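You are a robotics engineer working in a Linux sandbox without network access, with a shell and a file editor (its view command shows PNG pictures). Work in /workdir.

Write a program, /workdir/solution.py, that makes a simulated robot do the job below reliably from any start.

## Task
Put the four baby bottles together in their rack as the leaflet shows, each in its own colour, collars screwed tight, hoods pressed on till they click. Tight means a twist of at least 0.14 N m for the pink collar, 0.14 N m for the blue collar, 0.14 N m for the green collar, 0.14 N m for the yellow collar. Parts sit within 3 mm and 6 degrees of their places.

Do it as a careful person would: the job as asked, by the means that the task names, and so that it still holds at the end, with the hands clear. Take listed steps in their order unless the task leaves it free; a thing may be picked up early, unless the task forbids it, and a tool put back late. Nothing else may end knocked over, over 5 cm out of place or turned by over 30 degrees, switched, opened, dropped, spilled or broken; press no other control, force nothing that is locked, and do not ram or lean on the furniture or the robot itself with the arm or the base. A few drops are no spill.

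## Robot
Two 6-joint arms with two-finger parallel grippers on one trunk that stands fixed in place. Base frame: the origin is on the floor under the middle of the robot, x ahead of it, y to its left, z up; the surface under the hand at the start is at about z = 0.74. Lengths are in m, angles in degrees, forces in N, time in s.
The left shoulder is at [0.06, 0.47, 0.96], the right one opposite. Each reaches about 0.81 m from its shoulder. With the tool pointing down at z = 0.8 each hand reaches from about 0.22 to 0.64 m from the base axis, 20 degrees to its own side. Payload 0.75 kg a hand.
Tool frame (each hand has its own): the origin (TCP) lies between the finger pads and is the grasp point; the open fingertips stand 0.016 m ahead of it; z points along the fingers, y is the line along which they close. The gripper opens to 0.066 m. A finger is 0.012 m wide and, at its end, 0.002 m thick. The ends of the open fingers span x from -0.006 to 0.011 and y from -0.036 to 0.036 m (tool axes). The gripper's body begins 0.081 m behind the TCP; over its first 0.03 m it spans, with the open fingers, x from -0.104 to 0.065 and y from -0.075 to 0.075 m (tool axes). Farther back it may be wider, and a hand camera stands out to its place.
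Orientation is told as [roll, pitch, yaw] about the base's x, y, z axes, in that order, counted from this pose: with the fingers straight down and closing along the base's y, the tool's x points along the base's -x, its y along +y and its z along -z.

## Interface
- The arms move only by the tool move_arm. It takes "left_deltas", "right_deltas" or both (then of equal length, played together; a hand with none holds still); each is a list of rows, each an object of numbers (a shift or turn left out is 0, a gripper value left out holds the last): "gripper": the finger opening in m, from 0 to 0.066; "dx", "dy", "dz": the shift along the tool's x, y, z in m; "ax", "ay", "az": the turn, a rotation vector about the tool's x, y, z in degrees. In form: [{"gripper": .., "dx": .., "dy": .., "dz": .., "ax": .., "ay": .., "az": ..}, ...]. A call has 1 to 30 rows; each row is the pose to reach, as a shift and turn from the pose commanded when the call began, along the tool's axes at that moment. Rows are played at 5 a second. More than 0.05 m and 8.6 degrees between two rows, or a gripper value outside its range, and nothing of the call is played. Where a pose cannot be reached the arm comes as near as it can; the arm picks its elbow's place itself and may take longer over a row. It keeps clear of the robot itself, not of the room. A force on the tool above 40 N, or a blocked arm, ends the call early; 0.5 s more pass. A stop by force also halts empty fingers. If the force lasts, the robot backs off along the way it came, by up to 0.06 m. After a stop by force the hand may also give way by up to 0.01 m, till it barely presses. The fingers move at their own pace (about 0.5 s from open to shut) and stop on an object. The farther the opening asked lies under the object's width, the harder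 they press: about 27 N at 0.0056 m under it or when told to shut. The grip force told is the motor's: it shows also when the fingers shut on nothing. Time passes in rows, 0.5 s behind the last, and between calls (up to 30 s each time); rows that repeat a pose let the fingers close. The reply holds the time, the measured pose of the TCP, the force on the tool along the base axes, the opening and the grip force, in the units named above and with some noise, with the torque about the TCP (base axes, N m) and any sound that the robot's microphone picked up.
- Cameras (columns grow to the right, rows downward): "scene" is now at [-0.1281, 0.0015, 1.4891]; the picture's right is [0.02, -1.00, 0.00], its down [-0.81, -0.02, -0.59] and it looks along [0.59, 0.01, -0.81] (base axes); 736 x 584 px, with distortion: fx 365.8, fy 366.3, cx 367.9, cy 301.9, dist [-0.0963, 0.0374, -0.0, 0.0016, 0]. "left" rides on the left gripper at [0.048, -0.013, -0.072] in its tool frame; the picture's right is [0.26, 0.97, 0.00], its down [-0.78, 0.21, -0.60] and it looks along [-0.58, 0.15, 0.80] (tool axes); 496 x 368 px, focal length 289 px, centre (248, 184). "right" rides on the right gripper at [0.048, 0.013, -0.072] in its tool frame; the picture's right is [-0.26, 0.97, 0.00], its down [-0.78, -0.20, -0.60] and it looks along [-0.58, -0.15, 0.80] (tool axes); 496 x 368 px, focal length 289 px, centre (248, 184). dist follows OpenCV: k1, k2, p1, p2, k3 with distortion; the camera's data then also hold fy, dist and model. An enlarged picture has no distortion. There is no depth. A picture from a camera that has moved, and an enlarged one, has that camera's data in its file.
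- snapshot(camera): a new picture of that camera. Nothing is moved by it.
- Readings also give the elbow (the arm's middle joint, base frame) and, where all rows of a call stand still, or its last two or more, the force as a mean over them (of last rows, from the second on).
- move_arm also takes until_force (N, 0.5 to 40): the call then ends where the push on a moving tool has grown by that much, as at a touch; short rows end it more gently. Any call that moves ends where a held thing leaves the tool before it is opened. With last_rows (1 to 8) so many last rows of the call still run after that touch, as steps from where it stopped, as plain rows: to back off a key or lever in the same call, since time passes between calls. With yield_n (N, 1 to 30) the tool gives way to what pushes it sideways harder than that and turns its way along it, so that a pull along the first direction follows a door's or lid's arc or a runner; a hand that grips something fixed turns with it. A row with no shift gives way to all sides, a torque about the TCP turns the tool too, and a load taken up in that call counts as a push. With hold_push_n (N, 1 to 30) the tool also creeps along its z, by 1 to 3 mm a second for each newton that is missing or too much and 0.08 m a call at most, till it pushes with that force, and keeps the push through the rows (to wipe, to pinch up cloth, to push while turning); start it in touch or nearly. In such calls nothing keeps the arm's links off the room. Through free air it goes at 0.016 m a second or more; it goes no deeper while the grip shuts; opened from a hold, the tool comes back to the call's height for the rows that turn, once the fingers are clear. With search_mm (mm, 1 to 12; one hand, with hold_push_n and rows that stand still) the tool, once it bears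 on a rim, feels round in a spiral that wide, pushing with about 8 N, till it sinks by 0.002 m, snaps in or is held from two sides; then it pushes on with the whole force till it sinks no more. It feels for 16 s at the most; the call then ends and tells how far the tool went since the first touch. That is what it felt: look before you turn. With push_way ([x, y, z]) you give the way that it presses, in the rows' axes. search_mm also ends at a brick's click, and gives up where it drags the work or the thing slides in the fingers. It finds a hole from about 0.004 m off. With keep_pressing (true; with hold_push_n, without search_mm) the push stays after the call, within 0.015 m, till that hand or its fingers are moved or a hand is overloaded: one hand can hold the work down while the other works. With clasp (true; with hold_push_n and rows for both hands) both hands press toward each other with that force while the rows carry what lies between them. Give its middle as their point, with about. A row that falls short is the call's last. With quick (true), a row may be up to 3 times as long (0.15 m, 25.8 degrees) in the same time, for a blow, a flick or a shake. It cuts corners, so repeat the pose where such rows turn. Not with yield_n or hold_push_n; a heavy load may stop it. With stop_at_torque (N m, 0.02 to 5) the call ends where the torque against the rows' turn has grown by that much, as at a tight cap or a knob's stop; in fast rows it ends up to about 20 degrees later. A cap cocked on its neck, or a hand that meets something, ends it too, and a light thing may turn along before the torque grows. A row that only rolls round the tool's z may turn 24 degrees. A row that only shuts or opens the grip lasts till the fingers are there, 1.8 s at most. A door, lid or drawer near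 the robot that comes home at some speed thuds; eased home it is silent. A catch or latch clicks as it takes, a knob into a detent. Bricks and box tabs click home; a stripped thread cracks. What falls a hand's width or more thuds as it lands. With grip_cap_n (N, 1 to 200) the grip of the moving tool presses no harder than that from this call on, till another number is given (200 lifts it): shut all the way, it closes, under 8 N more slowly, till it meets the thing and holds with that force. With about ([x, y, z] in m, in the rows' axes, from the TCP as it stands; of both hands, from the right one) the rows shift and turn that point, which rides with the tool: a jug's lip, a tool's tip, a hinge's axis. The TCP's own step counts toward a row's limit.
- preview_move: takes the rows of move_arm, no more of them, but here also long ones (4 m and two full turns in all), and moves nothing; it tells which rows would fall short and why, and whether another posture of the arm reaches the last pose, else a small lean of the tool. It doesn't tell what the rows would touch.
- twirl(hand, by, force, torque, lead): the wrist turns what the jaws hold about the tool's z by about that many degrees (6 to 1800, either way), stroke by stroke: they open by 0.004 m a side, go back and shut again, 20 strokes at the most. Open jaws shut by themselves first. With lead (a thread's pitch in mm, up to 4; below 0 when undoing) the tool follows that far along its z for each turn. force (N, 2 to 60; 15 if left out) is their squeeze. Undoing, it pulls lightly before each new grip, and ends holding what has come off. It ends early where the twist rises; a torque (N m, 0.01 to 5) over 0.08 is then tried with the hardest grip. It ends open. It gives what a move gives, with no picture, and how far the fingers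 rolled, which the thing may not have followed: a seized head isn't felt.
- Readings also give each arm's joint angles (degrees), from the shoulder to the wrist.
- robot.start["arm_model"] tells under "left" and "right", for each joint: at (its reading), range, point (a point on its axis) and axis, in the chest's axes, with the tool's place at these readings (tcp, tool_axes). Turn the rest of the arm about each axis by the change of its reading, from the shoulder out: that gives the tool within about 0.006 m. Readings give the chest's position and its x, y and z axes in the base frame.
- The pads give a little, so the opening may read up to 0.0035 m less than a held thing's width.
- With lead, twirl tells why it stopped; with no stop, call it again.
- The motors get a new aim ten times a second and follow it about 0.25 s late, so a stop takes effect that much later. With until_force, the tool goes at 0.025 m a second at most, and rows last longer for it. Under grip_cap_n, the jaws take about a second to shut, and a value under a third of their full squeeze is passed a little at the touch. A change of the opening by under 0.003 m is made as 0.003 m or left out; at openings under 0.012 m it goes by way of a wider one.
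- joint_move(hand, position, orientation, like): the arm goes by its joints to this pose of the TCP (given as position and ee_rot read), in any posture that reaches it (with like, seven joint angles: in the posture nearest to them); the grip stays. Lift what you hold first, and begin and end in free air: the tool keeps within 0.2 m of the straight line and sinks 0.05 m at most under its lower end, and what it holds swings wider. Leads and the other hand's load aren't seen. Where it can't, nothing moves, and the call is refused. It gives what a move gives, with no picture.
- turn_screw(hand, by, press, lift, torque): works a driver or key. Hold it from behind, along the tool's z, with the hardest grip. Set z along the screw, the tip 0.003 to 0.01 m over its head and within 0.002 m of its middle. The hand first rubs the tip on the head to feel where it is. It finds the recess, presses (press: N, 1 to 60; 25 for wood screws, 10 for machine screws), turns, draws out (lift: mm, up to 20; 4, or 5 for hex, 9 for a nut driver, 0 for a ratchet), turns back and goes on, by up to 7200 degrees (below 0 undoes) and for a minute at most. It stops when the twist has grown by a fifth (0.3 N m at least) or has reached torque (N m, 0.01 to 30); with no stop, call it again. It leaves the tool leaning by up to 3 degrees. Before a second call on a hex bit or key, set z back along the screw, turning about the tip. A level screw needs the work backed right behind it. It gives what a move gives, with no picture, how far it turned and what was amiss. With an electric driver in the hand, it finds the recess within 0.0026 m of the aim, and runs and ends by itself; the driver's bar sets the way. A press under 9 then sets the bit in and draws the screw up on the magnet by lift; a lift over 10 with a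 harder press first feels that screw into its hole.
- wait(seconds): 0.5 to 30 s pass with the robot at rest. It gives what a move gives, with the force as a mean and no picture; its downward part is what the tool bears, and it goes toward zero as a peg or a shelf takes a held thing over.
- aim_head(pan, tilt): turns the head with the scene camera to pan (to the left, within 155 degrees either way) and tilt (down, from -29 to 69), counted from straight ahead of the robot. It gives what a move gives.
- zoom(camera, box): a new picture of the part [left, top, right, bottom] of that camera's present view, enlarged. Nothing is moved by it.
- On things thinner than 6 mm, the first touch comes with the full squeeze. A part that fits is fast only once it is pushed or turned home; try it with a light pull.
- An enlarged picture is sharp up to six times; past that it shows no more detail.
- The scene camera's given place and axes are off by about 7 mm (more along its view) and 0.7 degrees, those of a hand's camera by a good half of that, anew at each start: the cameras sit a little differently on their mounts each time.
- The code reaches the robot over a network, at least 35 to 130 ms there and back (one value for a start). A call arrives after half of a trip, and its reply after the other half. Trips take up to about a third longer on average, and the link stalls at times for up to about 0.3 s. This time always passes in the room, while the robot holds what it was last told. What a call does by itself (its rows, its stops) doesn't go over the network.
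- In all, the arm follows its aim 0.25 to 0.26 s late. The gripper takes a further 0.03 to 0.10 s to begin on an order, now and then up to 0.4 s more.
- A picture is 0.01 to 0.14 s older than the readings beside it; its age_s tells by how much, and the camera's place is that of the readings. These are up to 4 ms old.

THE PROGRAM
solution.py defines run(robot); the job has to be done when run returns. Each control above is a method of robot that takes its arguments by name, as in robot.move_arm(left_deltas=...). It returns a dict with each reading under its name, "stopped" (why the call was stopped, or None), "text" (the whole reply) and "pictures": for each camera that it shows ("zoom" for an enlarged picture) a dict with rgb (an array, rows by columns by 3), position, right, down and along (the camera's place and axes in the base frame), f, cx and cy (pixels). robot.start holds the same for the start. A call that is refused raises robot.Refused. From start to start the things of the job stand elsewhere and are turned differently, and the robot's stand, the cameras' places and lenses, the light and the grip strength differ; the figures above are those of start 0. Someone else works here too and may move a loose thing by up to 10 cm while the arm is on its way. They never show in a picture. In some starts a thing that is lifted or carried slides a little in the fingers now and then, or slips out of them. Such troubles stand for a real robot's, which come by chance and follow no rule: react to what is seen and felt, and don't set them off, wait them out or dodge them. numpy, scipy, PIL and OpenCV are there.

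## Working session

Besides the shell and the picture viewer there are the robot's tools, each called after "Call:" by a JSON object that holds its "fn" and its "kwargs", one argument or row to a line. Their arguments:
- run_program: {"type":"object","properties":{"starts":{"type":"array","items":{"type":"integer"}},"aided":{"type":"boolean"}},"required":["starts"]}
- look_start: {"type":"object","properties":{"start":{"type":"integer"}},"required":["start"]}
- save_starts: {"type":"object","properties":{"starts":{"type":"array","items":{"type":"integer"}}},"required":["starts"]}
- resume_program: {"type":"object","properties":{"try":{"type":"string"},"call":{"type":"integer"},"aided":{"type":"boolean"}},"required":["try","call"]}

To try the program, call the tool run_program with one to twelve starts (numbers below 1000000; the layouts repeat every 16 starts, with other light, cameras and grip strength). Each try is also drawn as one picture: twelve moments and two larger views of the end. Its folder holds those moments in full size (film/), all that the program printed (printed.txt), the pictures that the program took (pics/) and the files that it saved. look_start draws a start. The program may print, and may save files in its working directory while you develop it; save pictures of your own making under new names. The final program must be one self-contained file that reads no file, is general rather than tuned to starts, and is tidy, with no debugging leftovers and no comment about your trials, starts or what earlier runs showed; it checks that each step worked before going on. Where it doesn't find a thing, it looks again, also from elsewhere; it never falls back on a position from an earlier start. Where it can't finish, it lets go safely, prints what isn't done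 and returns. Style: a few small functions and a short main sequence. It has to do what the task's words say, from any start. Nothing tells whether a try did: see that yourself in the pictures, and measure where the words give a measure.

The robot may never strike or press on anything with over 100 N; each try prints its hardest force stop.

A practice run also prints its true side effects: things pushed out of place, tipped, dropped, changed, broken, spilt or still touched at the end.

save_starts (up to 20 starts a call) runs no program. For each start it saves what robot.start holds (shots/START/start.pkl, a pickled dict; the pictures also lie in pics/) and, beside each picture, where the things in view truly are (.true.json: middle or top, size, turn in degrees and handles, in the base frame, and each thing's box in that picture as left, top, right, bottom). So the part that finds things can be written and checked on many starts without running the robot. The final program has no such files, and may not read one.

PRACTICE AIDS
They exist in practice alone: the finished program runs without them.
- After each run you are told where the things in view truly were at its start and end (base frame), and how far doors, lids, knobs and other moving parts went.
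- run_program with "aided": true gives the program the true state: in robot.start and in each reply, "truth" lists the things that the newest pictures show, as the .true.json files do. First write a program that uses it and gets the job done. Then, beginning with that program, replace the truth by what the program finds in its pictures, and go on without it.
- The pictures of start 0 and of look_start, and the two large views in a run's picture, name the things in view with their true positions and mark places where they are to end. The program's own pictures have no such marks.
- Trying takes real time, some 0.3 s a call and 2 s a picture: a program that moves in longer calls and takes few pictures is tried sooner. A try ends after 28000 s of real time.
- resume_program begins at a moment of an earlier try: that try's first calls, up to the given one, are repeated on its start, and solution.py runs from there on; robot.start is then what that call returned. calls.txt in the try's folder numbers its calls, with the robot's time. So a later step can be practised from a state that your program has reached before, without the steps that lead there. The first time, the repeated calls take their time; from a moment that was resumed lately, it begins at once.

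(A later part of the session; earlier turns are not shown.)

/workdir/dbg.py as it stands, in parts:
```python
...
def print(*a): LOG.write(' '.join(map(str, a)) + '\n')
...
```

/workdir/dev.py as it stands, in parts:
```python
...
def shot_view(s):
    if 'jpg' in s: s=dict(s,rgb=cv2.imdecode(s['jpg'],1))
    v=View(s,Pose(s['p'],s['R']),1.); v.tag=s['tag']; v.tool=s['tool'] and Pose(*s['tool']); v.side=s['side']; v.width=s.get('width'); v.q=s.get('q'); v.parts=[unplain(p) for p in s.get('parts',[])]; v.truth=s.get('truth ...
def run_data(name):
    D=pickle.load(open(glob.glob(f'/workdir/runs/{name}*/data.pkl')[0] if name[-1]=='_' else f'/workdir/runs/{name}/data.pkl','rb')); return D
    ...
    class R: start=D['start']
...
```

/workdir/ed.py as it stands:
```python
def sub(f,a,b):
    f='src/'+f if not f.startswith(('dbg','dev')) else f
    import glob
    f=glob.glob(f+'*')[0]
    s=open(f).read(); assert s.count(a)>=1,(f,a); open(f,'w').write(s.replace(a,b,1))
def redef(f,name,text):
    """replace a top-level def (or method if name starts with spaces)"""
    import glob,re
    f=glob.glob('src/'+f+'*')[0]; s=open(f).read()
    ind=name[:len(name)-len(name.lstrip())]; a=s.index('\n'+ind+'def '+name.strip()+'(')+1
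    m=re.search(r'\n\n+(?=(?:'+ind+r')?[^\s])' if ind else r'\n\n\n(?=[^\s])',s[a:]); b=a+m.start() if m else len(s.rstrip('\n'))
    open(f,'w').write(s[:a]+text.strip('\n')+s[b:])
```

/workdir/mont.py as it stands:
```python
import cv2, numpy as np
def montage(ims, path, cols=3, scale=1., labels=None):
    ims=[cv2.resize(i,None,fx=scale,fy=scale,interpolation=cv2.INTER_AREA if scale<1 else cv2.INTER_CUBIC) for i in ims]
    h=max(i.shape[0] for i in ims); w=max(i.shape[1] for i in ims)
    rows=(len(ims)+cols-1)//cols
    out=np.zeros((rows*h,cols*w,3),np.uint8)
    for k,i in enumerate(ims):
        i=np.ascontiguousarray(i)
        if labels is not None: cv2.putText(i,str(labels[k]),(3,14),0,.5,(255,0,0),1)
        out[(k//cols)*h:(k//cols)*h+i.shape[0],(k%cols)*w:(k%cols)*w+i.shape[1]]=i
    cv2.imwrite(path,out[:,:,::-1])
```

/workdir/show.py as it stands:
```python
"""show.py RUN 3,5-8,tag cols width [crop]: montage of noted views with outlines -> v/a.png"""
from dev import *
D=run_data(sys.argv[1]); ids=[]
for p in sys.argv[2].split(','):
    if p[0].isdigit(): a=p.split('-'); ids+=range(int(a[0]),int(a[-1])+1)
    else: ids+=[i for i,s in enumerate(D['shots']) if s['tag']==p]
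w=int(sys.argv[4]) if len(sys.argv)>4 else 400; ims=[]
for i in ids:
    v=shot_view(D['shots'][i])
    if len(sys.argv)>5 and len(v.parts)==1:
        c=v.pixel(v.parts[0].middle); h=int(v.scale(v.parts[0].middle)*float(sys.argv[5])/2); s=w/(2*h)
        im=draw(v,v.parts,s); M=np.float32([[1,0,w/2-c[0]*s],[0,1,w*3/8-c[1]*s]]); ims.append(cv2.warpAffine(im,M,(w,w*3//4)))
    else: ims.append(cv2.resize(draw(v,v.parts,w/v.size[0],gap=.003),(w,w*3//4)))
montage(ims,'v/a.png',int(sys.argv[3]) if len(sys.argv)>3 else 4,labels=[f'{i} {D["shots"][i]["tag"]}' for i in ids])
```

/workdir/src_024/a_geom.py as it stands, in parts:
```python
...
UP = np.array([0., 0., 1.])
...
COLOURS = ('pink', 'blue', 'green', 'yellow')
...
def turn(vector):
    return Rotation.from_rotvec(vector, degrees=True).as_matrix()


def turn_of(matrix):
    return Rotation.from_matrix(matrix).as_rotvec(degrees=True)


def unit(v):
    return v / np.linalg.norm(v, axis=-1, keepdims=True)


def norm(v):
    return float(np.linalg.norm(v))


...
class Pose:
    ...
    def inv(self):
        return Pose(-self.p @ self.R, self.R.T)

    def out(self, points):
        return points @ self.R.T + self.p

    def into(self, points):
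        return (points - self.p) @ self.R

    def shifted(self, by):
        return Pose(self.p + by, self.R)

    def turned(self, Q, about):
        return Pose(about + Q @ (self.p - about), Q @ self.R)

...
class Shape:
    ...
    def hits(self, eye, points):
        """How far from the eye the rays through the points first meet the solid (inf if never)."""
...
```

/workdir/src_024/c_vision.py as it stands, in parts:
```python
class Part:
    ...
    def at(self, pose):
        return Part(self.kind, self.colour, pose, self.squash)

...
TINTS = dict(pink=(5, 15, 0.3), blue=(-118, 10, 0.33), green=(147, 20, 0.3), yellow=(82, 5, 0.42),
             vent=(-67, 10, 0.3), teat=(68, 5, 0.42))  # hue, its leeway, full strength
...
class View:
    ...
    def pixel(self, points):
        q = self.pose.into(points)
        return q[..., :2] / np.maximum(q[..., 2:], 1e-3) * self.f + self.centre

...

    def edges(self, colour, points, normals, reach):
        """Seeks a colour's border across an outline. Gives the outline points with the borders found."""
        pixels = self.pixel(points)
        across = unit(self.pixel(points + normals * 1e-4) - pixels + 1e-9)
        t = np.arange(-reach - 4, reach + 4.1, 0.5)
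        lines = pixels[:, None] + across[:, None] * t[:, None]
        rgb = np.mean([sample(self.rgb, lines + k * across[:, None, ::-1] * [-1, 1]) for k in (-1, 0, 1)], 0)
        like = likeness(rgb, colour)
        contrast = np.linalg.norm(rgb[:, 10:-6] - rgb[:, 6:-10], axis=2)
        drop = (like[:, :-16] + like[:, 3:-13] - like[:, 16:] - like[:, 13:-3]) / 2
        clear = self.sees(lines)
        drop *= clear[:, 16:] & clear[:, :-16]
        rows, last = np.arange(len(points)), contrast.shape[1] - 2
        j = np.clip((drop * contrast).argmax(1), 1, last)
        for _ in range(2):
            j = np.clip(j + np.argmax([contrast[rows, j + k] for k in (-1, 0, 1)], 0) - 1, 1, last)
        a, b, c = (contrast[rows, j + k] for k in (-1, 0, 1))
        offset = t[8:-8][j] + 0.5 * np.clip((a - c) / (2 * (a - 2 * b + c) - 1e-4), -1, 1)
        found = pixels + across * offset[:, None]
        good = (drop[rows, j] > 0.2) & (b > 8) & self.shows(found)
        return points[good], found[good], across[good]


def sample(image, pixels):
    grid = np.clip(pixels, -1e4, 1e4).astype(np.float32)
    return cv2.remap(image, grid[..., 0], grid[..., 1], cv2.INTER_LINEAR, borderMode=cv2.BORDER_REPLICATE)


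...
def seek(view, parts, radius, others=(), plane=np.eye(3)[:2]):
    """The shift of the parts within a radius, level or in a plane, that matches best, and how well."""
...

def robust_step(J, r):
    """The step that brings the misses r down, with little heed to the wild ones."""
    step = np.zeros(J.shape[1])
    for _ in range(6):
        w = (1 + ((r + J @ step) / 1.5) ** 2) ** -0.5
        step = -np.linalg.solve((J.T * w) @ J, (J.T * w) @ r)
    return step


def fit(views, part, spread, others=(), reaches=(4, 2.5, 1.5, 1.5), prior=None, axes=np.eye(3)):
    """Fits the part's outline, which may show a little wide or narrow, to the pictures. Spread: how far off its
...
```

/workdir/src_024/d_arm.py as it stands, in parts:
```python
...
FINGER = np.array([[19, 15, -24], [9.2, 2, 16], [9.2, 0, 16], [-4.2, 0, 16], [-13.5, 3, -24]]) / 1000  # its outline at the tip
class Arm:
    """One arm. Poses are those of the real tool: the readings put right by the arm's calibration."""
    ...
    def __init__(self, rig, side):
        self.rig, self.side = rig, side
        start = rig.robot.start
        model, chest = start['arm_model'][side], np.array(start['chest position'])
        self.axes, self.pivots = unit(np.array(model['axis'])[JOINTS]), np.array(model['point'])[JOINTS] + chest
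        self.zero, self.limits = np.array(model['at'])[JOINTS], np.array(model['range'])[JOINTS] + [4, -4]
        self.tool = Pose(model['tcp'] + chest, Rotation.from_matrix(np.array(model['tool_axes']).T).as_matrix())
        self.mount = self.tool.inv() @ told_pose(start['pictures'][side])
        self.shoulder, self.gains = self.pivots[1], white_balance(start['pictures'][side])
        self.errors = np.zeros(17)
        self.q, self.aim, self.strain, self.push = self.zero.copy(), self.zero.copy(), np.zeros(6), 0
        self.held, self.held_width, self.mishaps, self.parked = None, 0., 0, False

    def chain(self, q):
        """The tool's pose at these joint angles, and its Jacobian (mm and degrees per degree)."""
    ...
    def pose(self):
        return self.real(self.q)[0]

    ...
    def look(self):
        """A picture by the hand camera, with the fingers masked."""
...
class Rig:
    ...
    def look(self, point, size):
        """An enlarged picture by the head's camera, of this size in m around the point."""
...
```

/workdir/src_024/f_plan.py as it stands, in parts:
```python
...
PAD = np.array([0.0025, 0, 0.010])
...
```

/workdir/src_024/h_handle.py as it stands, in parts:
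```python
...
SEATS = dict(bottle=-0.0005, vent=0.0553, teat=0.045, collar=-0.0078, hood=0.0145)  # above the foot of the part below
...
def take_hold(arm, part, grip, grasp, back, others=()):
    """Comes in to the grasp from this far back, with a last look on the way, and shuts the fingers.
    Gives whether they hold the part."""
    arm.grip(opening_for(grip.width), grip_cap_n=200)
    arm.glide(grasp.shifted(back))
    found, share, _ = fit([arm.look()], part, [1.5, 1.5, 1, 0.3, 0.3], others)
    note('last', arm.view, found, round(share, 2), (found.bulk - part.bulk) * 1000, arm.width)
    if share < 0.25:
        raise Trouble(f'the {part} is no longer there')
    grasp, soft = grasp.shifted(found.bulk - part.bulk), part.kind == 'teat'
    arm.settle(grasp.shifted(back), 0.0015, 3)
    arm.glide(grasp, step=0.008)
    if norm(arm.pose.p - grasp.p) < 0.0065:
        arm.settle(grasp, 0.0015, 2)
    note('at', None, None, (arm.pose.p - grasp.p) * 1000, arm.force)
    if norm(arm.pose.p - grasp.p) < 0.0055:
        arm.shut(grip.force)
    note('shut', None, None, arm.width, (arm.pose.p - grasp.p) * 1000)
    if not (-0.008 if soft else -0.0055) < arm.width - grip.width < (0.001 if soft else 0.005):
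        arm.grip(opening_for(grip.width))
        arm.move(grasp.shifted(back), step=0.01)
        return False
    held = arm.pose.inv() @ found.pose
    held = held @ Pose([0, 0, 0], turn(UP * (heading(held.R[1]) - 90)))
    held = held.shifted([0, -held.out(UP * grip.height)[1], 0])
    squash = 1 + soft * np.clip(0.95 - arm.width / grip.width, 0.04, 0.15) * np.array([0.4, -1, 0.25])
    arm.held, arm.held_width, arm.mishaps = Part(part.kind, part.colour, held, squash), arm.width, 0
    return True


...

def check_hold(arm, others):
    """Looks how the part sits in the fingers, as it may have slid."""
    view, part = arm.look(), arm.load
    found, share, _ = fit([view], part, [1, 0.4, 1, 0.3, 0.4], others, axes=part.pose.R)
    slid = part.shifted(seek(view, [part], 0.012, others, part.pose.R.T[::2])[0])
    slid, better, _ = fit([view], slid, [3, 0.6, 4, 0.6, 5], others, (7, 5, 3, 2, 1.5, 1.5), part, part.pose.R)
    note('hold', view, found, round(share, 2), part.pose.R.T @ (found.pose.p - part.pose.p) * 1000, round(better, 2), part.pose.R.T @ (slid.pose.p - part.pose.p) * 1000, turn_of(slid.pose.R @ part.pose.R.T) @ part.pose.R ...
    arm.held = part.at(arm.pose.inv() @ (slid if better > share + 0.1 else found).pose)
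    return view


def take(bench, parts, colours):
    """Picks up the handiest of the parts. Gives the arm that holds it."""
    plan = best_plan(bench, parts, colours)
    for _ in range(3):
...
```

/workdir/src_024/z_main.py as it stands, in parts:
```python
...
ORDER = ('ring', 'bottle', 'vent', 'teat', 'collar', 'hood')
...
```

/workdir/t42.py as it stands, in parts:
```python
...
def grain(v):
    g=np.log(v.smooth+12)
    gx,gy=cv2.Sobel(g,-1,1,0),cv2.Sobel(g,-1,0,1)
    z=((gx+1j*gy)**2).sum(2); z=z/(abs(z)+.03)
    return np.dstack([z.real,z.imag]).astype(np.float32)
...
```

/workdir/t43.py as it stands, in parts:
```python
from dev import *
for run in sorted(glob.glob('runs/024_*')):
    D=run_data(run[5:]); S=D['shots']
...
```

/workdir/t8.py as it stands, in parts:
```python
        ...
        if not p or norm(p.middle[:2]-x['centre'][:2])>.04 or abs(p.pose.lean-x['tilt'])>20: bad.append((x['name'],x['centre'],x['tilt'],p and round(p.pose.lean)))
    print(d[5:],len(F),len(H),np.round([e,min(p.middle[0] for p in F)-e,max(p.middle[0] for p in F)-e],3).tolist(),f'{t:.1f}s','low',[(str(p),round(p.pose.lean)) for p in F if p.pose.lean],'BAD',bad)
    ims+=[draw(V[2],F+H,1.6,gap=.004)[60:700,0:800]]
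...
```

```bash
cd /workdir && python3 - <<'E'
from ed import *
sub('c_', '''    def edges(self, colour''', '''    def grain(self):
        """At each pixel, the direction of the edge there (its angle doubled), weighted by how clear it is."""
        across, down = (cv2.Sobel(np.log(self.smooth + 12), -1, i, 1 - i) for i in (1, 0))
        edge = ((across + 1j * down) ** 2).sum(2)
        edge *= cv2.erode(self.clear, np.ones((7, 7))) / (abs(edge) + 0.03)
        return np.dstack([edge.real, edge.imag])

    def edges(self, colour''')
sub('c_', '''def robust_step(''', '''def agreement(before, was, view, poses):
    """How well the edges on a part in an earlier picture recur in this one, if it now has one of these poses."""
    steps, eye = np.linspace(-1, 1, 120) * was.shape.bound, before.pose.p
    through = was.middle + np.array(list(itertools.product(steps, steps))) @ before.pose.R.T[:2]
    far = was.hits(eye, through)
    points = (eye + unit(through - eye) * np.minimum(far, 1)[:, None])[None, far < 1]
    old, new = sample(before.grain(), before.pixel(points)), view.grain()
    return [(old * sample(new, view.pixel(pose.out(was.pose.into(points))))).mean() for pose in poses]


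def robust_step(''')
redef('h_', 'check_hold', '''
def check_hold(arm, others):
    """Looks how the part sits in the fingers, as it may have slid or tipped."""
    view, part = arm.look(), arm.load
    found, share, _ = fit([view], part, [1, 0.4, 1, 0.3, 0.4], others, axes=part.pose.R)
    tipped = [part.at(part.pose.turned(turn(arm.pose.R[:, 1] * angle), arm.pose.out(PAD))) for angle in (0, -13, 13)]
    slid, better, _ = max((fit([view], guess.shifted(seek(view, [guess], 0.012, others, part.pose.R.T[::2])[0]), [3, 0.8, 4, 0.6, 7],
                               others, (7, 5, 3, 2, 1.5, 1.5), part, part.pose.R) for guess in tipped), key=lambda f: f[1])
    still, moved = agreement(*arm.seen, view, [part.pose, slid.pose]) if arm.seen else (share + 0.1, better)
    note('hold', view, slid if moved > still else found, round(share, 2), part.pose.R.T @ (found.pose.p - part.pose.p) * 1000, round(better, 2), part.pose.R.T @ (slid.pose.p - part.pose.p) * 1000, turn_of(slid.pose.R @ part.pose.R.T) @ part.pose.R, arm.width, f'{moved / still:.2f}', 'MOVED' * int(moved > still))
    arm.held = part.at(arm.pose.inv() @ (slid if moved > still else found).pose)
    arm.seen = view, arm.load
    return view
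''')
sub('h_', "    arm.held, arm.held_width, arm.mishaps = Part(part.kind, part.colour, held, squash), arm.width, 0\n", "    arm.held, arm.held_width, arm.seen, arm.mishaps = Part(part.kind, part.colour, held, squash), arm.width, None, 0\n")
sub('d_', "        self.held, self.held_width, self.mishaps, self.parked = None, 0., 0, False\n", "        self.held, self.held_width, self.mishaps, self.parked = None, 0., 0, False\n        self.seen = None  # the last picture of the held part, and the part as it was then\n")
E
cat > t44.py <<'E'
from dev import *
import time
class A:
    load=Arm.load
def note(tag,view,part,*info): global OUT; OUT=info
import dev; dev.note=note
for run in sorted(glob.glob('runs/024_*')):
    D=run_data(run[5:]); S=D['shots']; a=None; things=[]
    for i,s in enumerate(S):
        if s['tag']=='last': a=None
        if s['tag'] in('hold','down') and not (run.endswith('19') and i>140):
            v=shot_view(s); p=v.parts[0]
            if a is None:
                a=A(); a.held=p.at(v.tool.inv()@p.pose); a.seen=None; a.width=v.width
            for side in (-1, 1):
                corners = v.pixel(v.tool.out((FINGER + [0, v.width / 2, 0]) * [1, side, 1])); corners[[0, -1]] += 8 * (corners[[0, -1]] - corners[[1, -2]]); cv2.fillPoly(v.clear, [corners.astype(np.int32)], 0)
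            a.pose=v.tool; a.look=lambda:v; first=a.seen is None
            oth=[]
            if s['tag']=='down':
                z=.7495; oth=[Part('ring',p.colour if p.colour in COLOURS else 'pink',Pose(p.pose.p*[1,1,0]+UP*z))]
                for k in ORDER[1:ORDER.index(p.kind)]:
                    z+=SEATS[k]-(k=='collar')*.0055; oth.append(Part(k,k if k in TINTS else oth[0].colour,Pose(p.pose.p*[1,1,0]+UP*z)))
            t=time.process_time(); check_hold(a,oth); t=time.process_time()-t
            if OUT[-1] or (p.kind=='collar' and s['tag']=='down') or OUT[2]>OUT[0]+.1: print(run[-2:],i,s['tag'],'FIRST'*first,p,OUT[0],*OUT[2:5],*OUT[6:],round(a.load.pose.lean,1),f'{t:.1f}s')
E
python3 t44.py
```

```text
19 44 hold  yellow bottle 0.47 0.62 [7.43 0.3  0.35] [ 0.35 -6.8   0.  ] 0.59  0.3 0.2s
19 46 down  yellow bottle 0.74 0.9 [ 4.03 -0.05  1.68] [ 0.25 -3.4  -0.  ] 0.86  9.0 0.2s
19 48 down  yellow bottle 0.92 0.94 [-6.01  0.68  1.13] [ 0.36  3.59 -0.  ] 1.12 MOVED 12.5 0.2s
19 49 down  yellow bottle 0.92 0.94 [-4.55  0.06  0.83] [ 0.21  2.68 -0.  ] 1.02 MOVED 14.9 0.2s
19 52 down  yellow bottle 0.84 0.9 [-10.06   0.31   0.13] [ 0.23  7.14 -0.  ] 1.24 MOVED 20.7 0.2s
19 56 hold  yellow bottle 0.67 0.76 [10.57 -0.68  0.02] [-0.64 -6.65  0.  ] 1.30 MOVED 16.5 0.2s
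19 58 down  yellow bottle 0.78 0.78 [-1.49  0.44 -3.88] [ 0.27  1.86 -0.  ] 1.66 MOVED 0.8 0.2s
19 83 down  vent 0.89 0.93 [-0.21 -0.15  0.36] [-0.13  0.5  -0.  ] 1.09 MOVED 0.3 0.2s
19 114 down  teat 0.9 0.91 [-1.05  0.26  1.7 ] [-0.06 -1.44  0.  ] 1.00 MOVED 1.3 0.2s
19 121 down  teat 0.96 0.89 [-0.65  0.07  2.03] [-0.43 -3.37 -0.  ] 1.00 MOVED 3.0 0.2s
19 138 down  blue collar 0.93 0.94 [-0.82 -0.2  -0.14] [-0.03  6.81 -0.  ] 0.98  0.4 0.2s
20 125 down  yellow collar 0.9 0.95 [-0.2   0.06  0.01] [-0.01 -5.12 -0.  ] 0.60  0.1 0.2s
20 141 down  blue collar 0.93 0.93 [ 0.46 -0.29 -1.28] [-0.02 -0.24 -0.  ] 0.84  0.2 0.2s
20 150 hold  pink collar 0.68 0.76 [ 0.56 -1.38 -2.37] [1.65 0.18 0.  ] 2.32 MOVED 2.4 0.2s
20 152 down  pink collar 0.81 0.78 [ 0.35 -0.14 -0.51] [0.44 2.03 0.  ] 1.02 MOVED 1.7 0.2s
20 168 down  green collar 0.86 0.88 [ 3.07 -0.57 -2.79] [  0.23 -12.75   0.  ] 0.48  0.1 0.2s
20 190 down  pink hood 0.93 1.0 [-1.92 -0.57  0.82] [-0.17  1.77 -0.  ] 1.16 MOVED 3.0 0.2s
22 61 hold  vent 0.86 1.0 [ 0.81 -0.87 -1.28] [-0.82 -0.1  -0.  ] 0.92  0.5 0.1s
22 77 down  vent 0.95 0.95 [ 1.22 -0.    0.19] [-0.07 -1.5  -0.  ] 1.00 MOVED 1.3 0.2s
22 85 down  vent 1.0 1.0 [0.69 0.07 1.  ] [-0.07 -0.24 -0.  ] 1.12 MOVED 0.9 0.2s
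22 95 down  teat 0.87 0.92 [-0.31 -0.31  0.96] [-0.46 -0.98  0.  ] 1.01 MOVED 1.0 0.2s
22 102 down  teat 0.91 0.93 [-0.3   0.2   3.13] [-0.45 -2.85 -0.  ] 1.15 MOVED 2.4 0.2s
22 109 down  teat 0.98 0.97 [-1.15  0.15  1.48] [-0.45 -0.04  0.  ] 1.10 MOVED 0.3 0.2s
22 116 down  teat 0.88 0.88 [ 0.67 -0.14  1.62] [-0.67 -3.37  0.  ] 1.04 MOVED 3.3 0.2s
22 126 down  yellow collar 0.97 0.98 [-0.4   0.24 -0.24] [ 0.15 -0.19  0.  ] 0.83  0.4 0.2s
22 137 down  green collar 0.88 0.92 [ 0.2  -0.25 -0.82] [-0.09  0.35 -0.  ] 0.95  0.5 0.2s
22 148 down  blue collar 0.91 0.92 [ 0.33 -0.18 -1.16] [-0.11  0.52 -0.  ] 0.93  0.2 0.2s
22 158 hold  pink collar 0.98 0.99 [-0.7  -0.02  0.49] [-0.    0.53  0.  ] 1.00 MOVED 1.6 0.2s
22 160 down  pink collar 0.87 0.89 [ 1.12 -0.3  -1.75] [ 0.2   0.14 -0.  ] 0.84  0.3 0.2s
22 190 down  yellow hood 0.99 0.97 [-0.69 -0.2   2.15] [ 0.19 -1.24 -0.  ] 1.12 MOVED 1.3 0.2s
46 30 hold  blue bottle 0.64 0.75 [1.05 3.44 0.72] [ 2.49 -0.67  0.  ] 0.79  1.0 0.3s
46 32 down  blue bottle 0.7 0.8 [-5.72  0.49 -0.47] [0.2  5.01 0.  ] 0.64  0.1 0.2s
46 82 hold  vent 0.73 0.74 [-0.24 -0.11  0.4 ] [-0.12 -0.35  0.  ] 1.00 MOVED 0.8 0.2s
46 101 down  teat 0.76 0.94 [-1.36  0.22  3.28] [-0.73 -7.26  0.  ] 0.87  0.2 0.2s
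46 125 down  green collar 0.0 0.74 [18.63 -1.02 11.25] [ 0.01 -4.79  0.  ] 0.84  0.4 0.2s
46 134 hold  green collar 0.56 0.72 [ 5.12  0.04 -2.94] [ -0.71 -32.25  -0.  ] 0.47  0.2 0.2s
46 136 down  green collar 0.63 0.68 [ 1.04 -0.71 -0.99] [-1.   -0.57 -0.  ] 0.95  1.1 0.2s
46 137 down  green collar 0.88 0.84 [-0.24 -0.02  1.84] [ 0.11 -5.9  -0.  ] 1.48 MOVED 6.2 0.2s
46 151 down  pink collar 0.98 0.96 [ 0.83  0.12 -1.7 ] [-0.14 -9.58 -0.  ] 0.41  0.1 0.2s
46 162 down  blue collar 0.75 0.77 [ 0.5  -0.13 -1.17] [ 0.04 -1.67  0.  ] 0.69  0.3 0.2s
46 173 down  yellow collar 1.0 1.0 [ 1.22 -0.11 -1.42] [ 0.1   0.31 -0.  ] 0.91  0.3 0.2s
```

```bash
cd /workdir && python3 - <<'E'
from ed import *
redef('c_', 'agreement', '''
def track(before, was, view, part, pivot):
    """The part, shifted and tipped about the pivot till the edges that it had in an earlier picture recur best."""
    steps, eye = np.linspace(-1, 1, 110) * was.shape.bound, before.pose.p
    through = was.middle + np.array(list(itertools.product(steps, steps))) @ before.pose.R.T[:2]
    old, far = sample(before.grain(), before.pixel(through)[None])[0], was.hits(eye, through)
    chosen = np.flatnonzero((far < 1) & (np.linalg.norm(old, axis=1) > 0.25))
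    if len(chosen) < 30:
        return part
    points = was.pose.into(eye + unit(through[chosen] - eye) * far[chosen, None]) - part.pose.into(pivot)
    spread, best, grain = np.array([4, 0.7, 4, 1, 9]), np.zeros((1, 5)), view.grain()
    dice = np.random.default_rng(0)
    for size in (1, 0.6, 0.4, 0.25, 0.15, 0.1, 0.06, 0.03):
        tries = np.vstack([best, np.zeros(5), np.resize(best, (500, 5)) + size * spread * dice.normal(size=(500, 5))])
        moved = points @ turn(np.c_[tries[:, 3:], 0 * tries[:, 0]]).transpose(0, 2, 1) + tries[:, None, :3] / 1000
        new = sample(cv2.GaussianBlur(grain, (0, 0), 4 * size), view.pixel(pivot + moved @ part.pose.R.T))
        scores = (new * old[chosen]).sum((1, 2)) / (1 + 0.03 * np.linalg.norm(tries / spread, axis=1))
        best = tries[np.argsort(-scores)[:8]]
    note('track', None, None, best[0], scores.max() / (old[chosen] ** 2).sum(), scores[8] / scores.max())
    return part.at(part.pose.turned(turn(part.pose.R[:, :2] @ best[0, 3:]), pivot).shifted(part.pose.R @ best[0, :3] / 1000))
''')
E
cat > t45.py <<'E'
from dev import *
import time
def note(tag,view,part,*info): global OUT; OUT=info
import dev; dev.note=note
ims=[]
for run in sorted(glob.glob('runs/024_*')):
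    D=run_data(run[5:]); S=D['shots']; ref=None
    for i,s in enumerate(S):
        if s['tag']=='last': ref=None
        if s['tag'] in('hold','down') and not (run.endswith('19') and i>140):
            v=shot_view(s); p=v.parts[0]
            for side in (-1, 1):
                corners = v.pixel(v.tool.out((FINGER + [0, v.width / 2, 0]) * [1, side, 1])); corners[[0, -1]] += 8 * (corners[[0, -1]] - corners[[1, -2]]); cv2.fillPoly(v.clear, [corners.astype(np.int32)], 0)
            if ref is None: ref=v,p; held=v.tool.inv()@p.pose; continue
            t=time.process_time(); f=track(*ref,v,p.at(v.tool@held),v.tool.out(PAD)); t=time.process_time()-t
            if abs(OUT[0]).max()>1.2 or (p.kind=='collar' and s['tag']=='down'): print(run[-2:],i,s['tag'],p,OUT[0],f'{OUT[1]:.2f} {OUT[2]:.2f} lean {f.pose.lean:.1f} {t:.1f}s')
E
python3 t45.py
```

```text
19 48 down yellow bottle [-0.59 -0.16  2.42  0.27  4.3 ] 0.59 0.78 lean 12.8 0.7s
19 49 down yellow bottle [ 0.06 -0.13  2.57  0.22  8.23] 0.54 0.72 lean 16.4 0.7s
19 50 down yellow bottle [ 0.07 -0.18  3.2  -0.31  7.9 ] 0.54 0.71 lean 16.3 0.7s
19 51 down yellow bottle [ 0.12 -0.15  3.18 -0.22  7.85] 0.54 0.72 lean 16.8 0.7s
19 52 down yellow bottle [ 1.19 -0.11  2.96 -0.9  15.54] 0.45 0.66 lean 23.2 0.7s
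19 56 hold yellow bottle [ 0.93 -0.42  0.97 -0.21  6.87] 0.51 0.78 lean 17.0 0.8s
19 58 down yellow bottle [ 1.15 -0.09 -2.8  -0.01  7.54] 0.59 0.69 lean 0.2 0.7s
19 59 down yellow bottle [ 1.56  0.04 -2.51 -0.12  9.96] 0.57 0.69 lean 3.5 0.7s
19 83 down vent [-0.55 -0.03  1.34  0.11  0.36] 0.48 0.89 lean 0.3 0.6s
19 107 down teat [-3.89  0.22  4.21 -1.49 -3.53] 0.29 0.89 lean 3.8 0.6s
19 114 down teat [-2.25  1.19  3.24  0.49 -2.49] 0.33 0.88 lean 2.5 0.7s
19 121 down teat [-1.37 -0.55  2.67 -0.95 -3.41] 0.46 0.91 lean 3.3 0.7s
19 128 down teat [-0.67  0.34  0.38 -0.21  2.41] 0.43 0.94 lean 2.6 0.8s
19 138 down blue collar [-0.22 -0.05  1.1  -0.61  9.29] 0.40 0.68 lean 8.5 1.2s
20 94 down teat [-1.08  0.44  2.51 -0.26 -3.37] 0.36 0.97 lean 3.3 0.7s
20 101 down teat [-0.46  0.97  0.27  0.13 -1.62] 0.31 0.89 lean 1.4 0.7s
20 108 down teat [-1.16  0.02  1.79  0.07 -1.42] 0.68 0.98 lean 1.6 0.8s
20 115 down teat [-1.33  1.43 -1.03  0.35  4.07] 0.35 0.86 lean 4.4 0.7s
20 125 down yellow collar [-0.06 -0.03  0.87 -0.01 -0.15] 0.49 0.92 lean 0.4 1.4s
20 141 down blue collar [-0.07  0.01  0.11  0.03  0.47] 0.57 0.99 lean 0.1 1.2s
20 150 hold pink collar [ 0.21 -2.24 -1.92  1.98  0.31] 0.39 0.45 lean 2.5 1.4s
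20 152 down pink collar [ 0.39 -2.18 -1.82  1.75  4.27] 0.29 0.41 lean 3.8 1.3s
20 168 down green collar [-0.16 -0.01  0.17 -0.01  0.3 ] 0.45 1.00 lean 0.1 1.2s
20 190 down pink hood [-0.5  -0.03  0.69 -0.02  2.43] 0.41 0.82 lean 2.1 0.7s
22 63 down vent [-0.99  0.23  1.66  0.33  0.05] 0.55 0.94 lean 0.5 0.6s
22 77 down vent [-1.31  0.26  1.01  0.45  1.01] 0.31 0.92 lean 1.0 0.6s
22 85 down vent [-1.05  0.35  1.83  0.43  3.27] 0.39 0.82 lean 2.9 0.6s
22 102 down teat [-1.31  1.05  2.85 -0.05 -1.92] 0.34 0.85 lean 1.5 0.7s
22 109 down teat [-1.47 -0.21  1.82 -0.16  0.69] 0.46 0.88 lean 0.7 0.7s
22 116 down teat [ 0.18  0.6  -0.04  0.21  2.11] 0.43 0.94 lean 2.3 0.8s
22 126 down yellow collar [-0.15  0.04  0.94  0.    1.36] 0.48 0.85 lean 0.7 1.3s
22 137 down green collar [ 0.02 -0.08  0.29  0.    1.32] 0.54 0.89 lean 0.5 1.1s
22 148 down blue collar [-0.05 -0.02  0.19 -0.04 -0.24] 0.58 1.00 lean 0.5 1.2s
22 160 down pink collar [-0.61  0.05  0.36  0.13  2.13] 0.40 0.87 lean 1.7 1.1s
22 190 down yellow hood [-0.83 -0.28  2.36 -0.24 -0.4 ] 0.65 0.78 lean 0.4 0.6s
22 198 down blue hood [-0.66 -0.11  1.25  0.03 -0.66] 0.55 0.89 lean 0.6 0.6s
46 77 down vent [-0.55  0.03  1.35  0.42  0.04] 0.42 0.89 lean 0.6 0.6s
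46 94 down teat [-1.36 -0.32  2.    0.03 -2.48] 0.56 0.94 lean 2.1 0.7s
46 101 down teat [ 0.36  0.66  0.93 -0.7  -4.66] 0.37 0.92 lean 4.4 0.8s
46 113 hold teat [-0.39  0.04  0.2   0.12  1.67] 0.44 0.99 lean 2.9 0.8s
46 115 down teat [-0.15  0.58  0.67 -0.16  4.41] 0.37 0.84 lean 4.5 0.7s
46 125 down green collar [ 9.02 -0.66  2.96 -0.44 -9.12] 0.30 0.39 lean 8.8 1.1s
46 136 down green collar [ 1.63 -0.13  0.95 -0.3   3.36] 0.40 0.83 lean 2.8 1.1s
46 137 down green collar [ 2.03 -0.57  3.15  1.   14.44] 0.30 0.54 lean 14.7 1.1s
46 151 down pink collar [ 0.07  0.02  0.21 -0.    0.47] 0.46 0.96 lean 0.2 1.3s
46 162 down blue collar [-0.17 -0.02  0.15 -0.09  0.89] 0.51 0.97 lean 0.4 1.4s
46 173 down yellow collar [-0.38 -0.    0.09 -0.03  1.5 ] 0.46 0.96 lean 1.1 1.5s
46 203 hold yellow hood [-1.35 -0.17  1.11  0.08  0.7 ] 0.55 0.94 lean 0.9 0.7s
46 205 down yellow hood [-1.23 -0.24  1.53  0.23 -0.27] 0.61 0.91 lean 0.4 0.7s
46 213 down green hood [-1.41 -0.11  0.95  0.22 -0.7 ] 0.43 0.94 lean 0.6 0.8s
```

```bash
cd /workdir && sed -n '219,256p' runs/024_start46/log.txt | cut -c1-190; grep -n -B12 "Trouble" runs/024_start20/log.txt | grep "examine\|plan\|last\| at \|shut" | cut -c1-190; python3 show.py 024_start46 123,125,126,133,136,137 3 620
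```

```text
== collar t=494 call 411 cpu 50
501s c413 #120 examine green collar (0 0.743 0.89 0.94) [-1.295 -0.190 0.335] 
501s c413  plan green collar right 0.5 10 0.0528 10 
505s c417 #121 last green collar 0.83 [-0.042 -0.193 -0.006] 0.0656 
507s c419  at  [0.615 0.140 0.171] [2.3 2.1 -1.2] 
509s c421  shut  0.0507 [0.503 0.530 -0.018] 
510s c423 #122 hold green collar 0.97 [0.447 -0.028 1.225] 0.98 [0.2 0.0 1.6] [0.021 0.282 0.000] 0.0507 
514s c425 #123 hold green collar 0.94 [-0.185 -0.047 0.303] 0.94 [-0.319 -0.004 0.445] [0.063 0.138 0.000] 0.0507 
514s c425  refine  trtrt [1.7 0.1 -0.8 0.3 0.2 0.1 0.0] 
514s c425 #124 locate teat 0.96 [-0.338 0.270 0.032] 
519s c430  above  [-0.9 0.3 57.2] 
524s c434 #125 down green collar [-1.7 -1.3 -5.4] [-4.4 -4.1 4.5] 
528s c439 #126 seat green collar 0.87 0.97 [-4.3 -5.1 2.1] 2.3 
530s c441 #127 seat green collar 0.58 0.68 [-4.5 -5.6 2.8] 3.4 
Trouble: the collar does not sit on the green stack.
538s c448  refine  rtrtrrt [-1.7 0.3 -0.2 -0.4 0.0 -0.0 0.0] 
538s c448 #130 survey  8 of 7 7 
== collar t=538 call 448 cpu 55
544s c450 #131 examine green collar (12 0.844 0.94 1.00) [-1.6 -1.6 0.7] 
544s c450  plan green collar right 57.6 22 0.0528 10 
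547s c453 #132 last green collar 0.8 [-0.5 0.0 1.4] 0.066 
550s c456  at  [0.074 0.615 -0.688] [-0.3 -0.2 -4.1] 
552s c458  shut  0.0534 [0.8 2.1 0.0] 
553s c460 #133 hold green collar 0.5 [-0.929 -0.003 0.871] 0.54 [0.020 -0.055 0.906] [-0.4 -14.0 0.0] 0.0534 
555s c462 #134 hold green collar 0.58 [-0.525 0.096 0.838] 0.63 [1.3 0.1 -0.1] [-0.6 -18.8 -0.0] 0.0534 
555s c462  refine  tr [1.5 0.2 -0.5 0.2 0.2 0.1 0.0] 
555s c462 #135 locate teat 0 [0.000 0.000 0.000] 
560s c467  above  [0.1 -0.4 57.7] 
563s c469 #136 down green collar [3.6 1.5 16.5] [1.8 0.9 8.1] 
566s c472  above  [2.4 0.1 21.2] 
570s c476 #137 down green collar [2.6 1.1 1.8] [-4.8 -4.3 10.4] 
574s c481 #138 seat green collar 0.92 1.02 [0.2 0.1 2.8] 0.9 
574s c481  refine  rcrt [0.230 0.819 -0.018 0.187 -0.165 0.132 0.012] 
== collar t=574 call 481 cpu 59
575s c483  refine  rrcrt [0.054 0.248 0.003 -0.223 -0.138 0.176 -0.022] 
575s c483 #139 locate green collar 0.93 [0.829 -0.155 0.547] 
577s c484  strokes green collar right 5 120 
589s c492  ledge  0.5 [-0.5 1.3 8.3] 0.0343 [7.5 8.9 4.7] 
265-637s c504 #131 examine green collar (0 0.743 0.88 0.95) [-2.8 1.9 -0.2] 
266-637s c504  plan green collar right 0.5 15 0.0528 15 
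267-641s c508 #132 last green collar 0.82 [0.245 0.036 -0.181] 0.0657 
268-645s c512  at  [2.8 3.3 5.4] [-1.5 -3.2 19.0] 
269-645s c512  shut  0.0657 [2.8 3.3 5.4] 
361-936s c694 #158 examine green collar (0 0.745 0.83 1.00) [-7.7 1.1 2.3] 
362-936s c694  plan green collar right 3 15 0.0528 15 
363-940s c698 #159 last green collar 0.96 [-0.6 1.0 -1.9] 0.0648 
364-943s c702  at  [2.5 2.6 5.4] [2.5 -0.8 25.8] 
365-943s c702  shut  0.0654 [2.5 2.6 5.4] 
```

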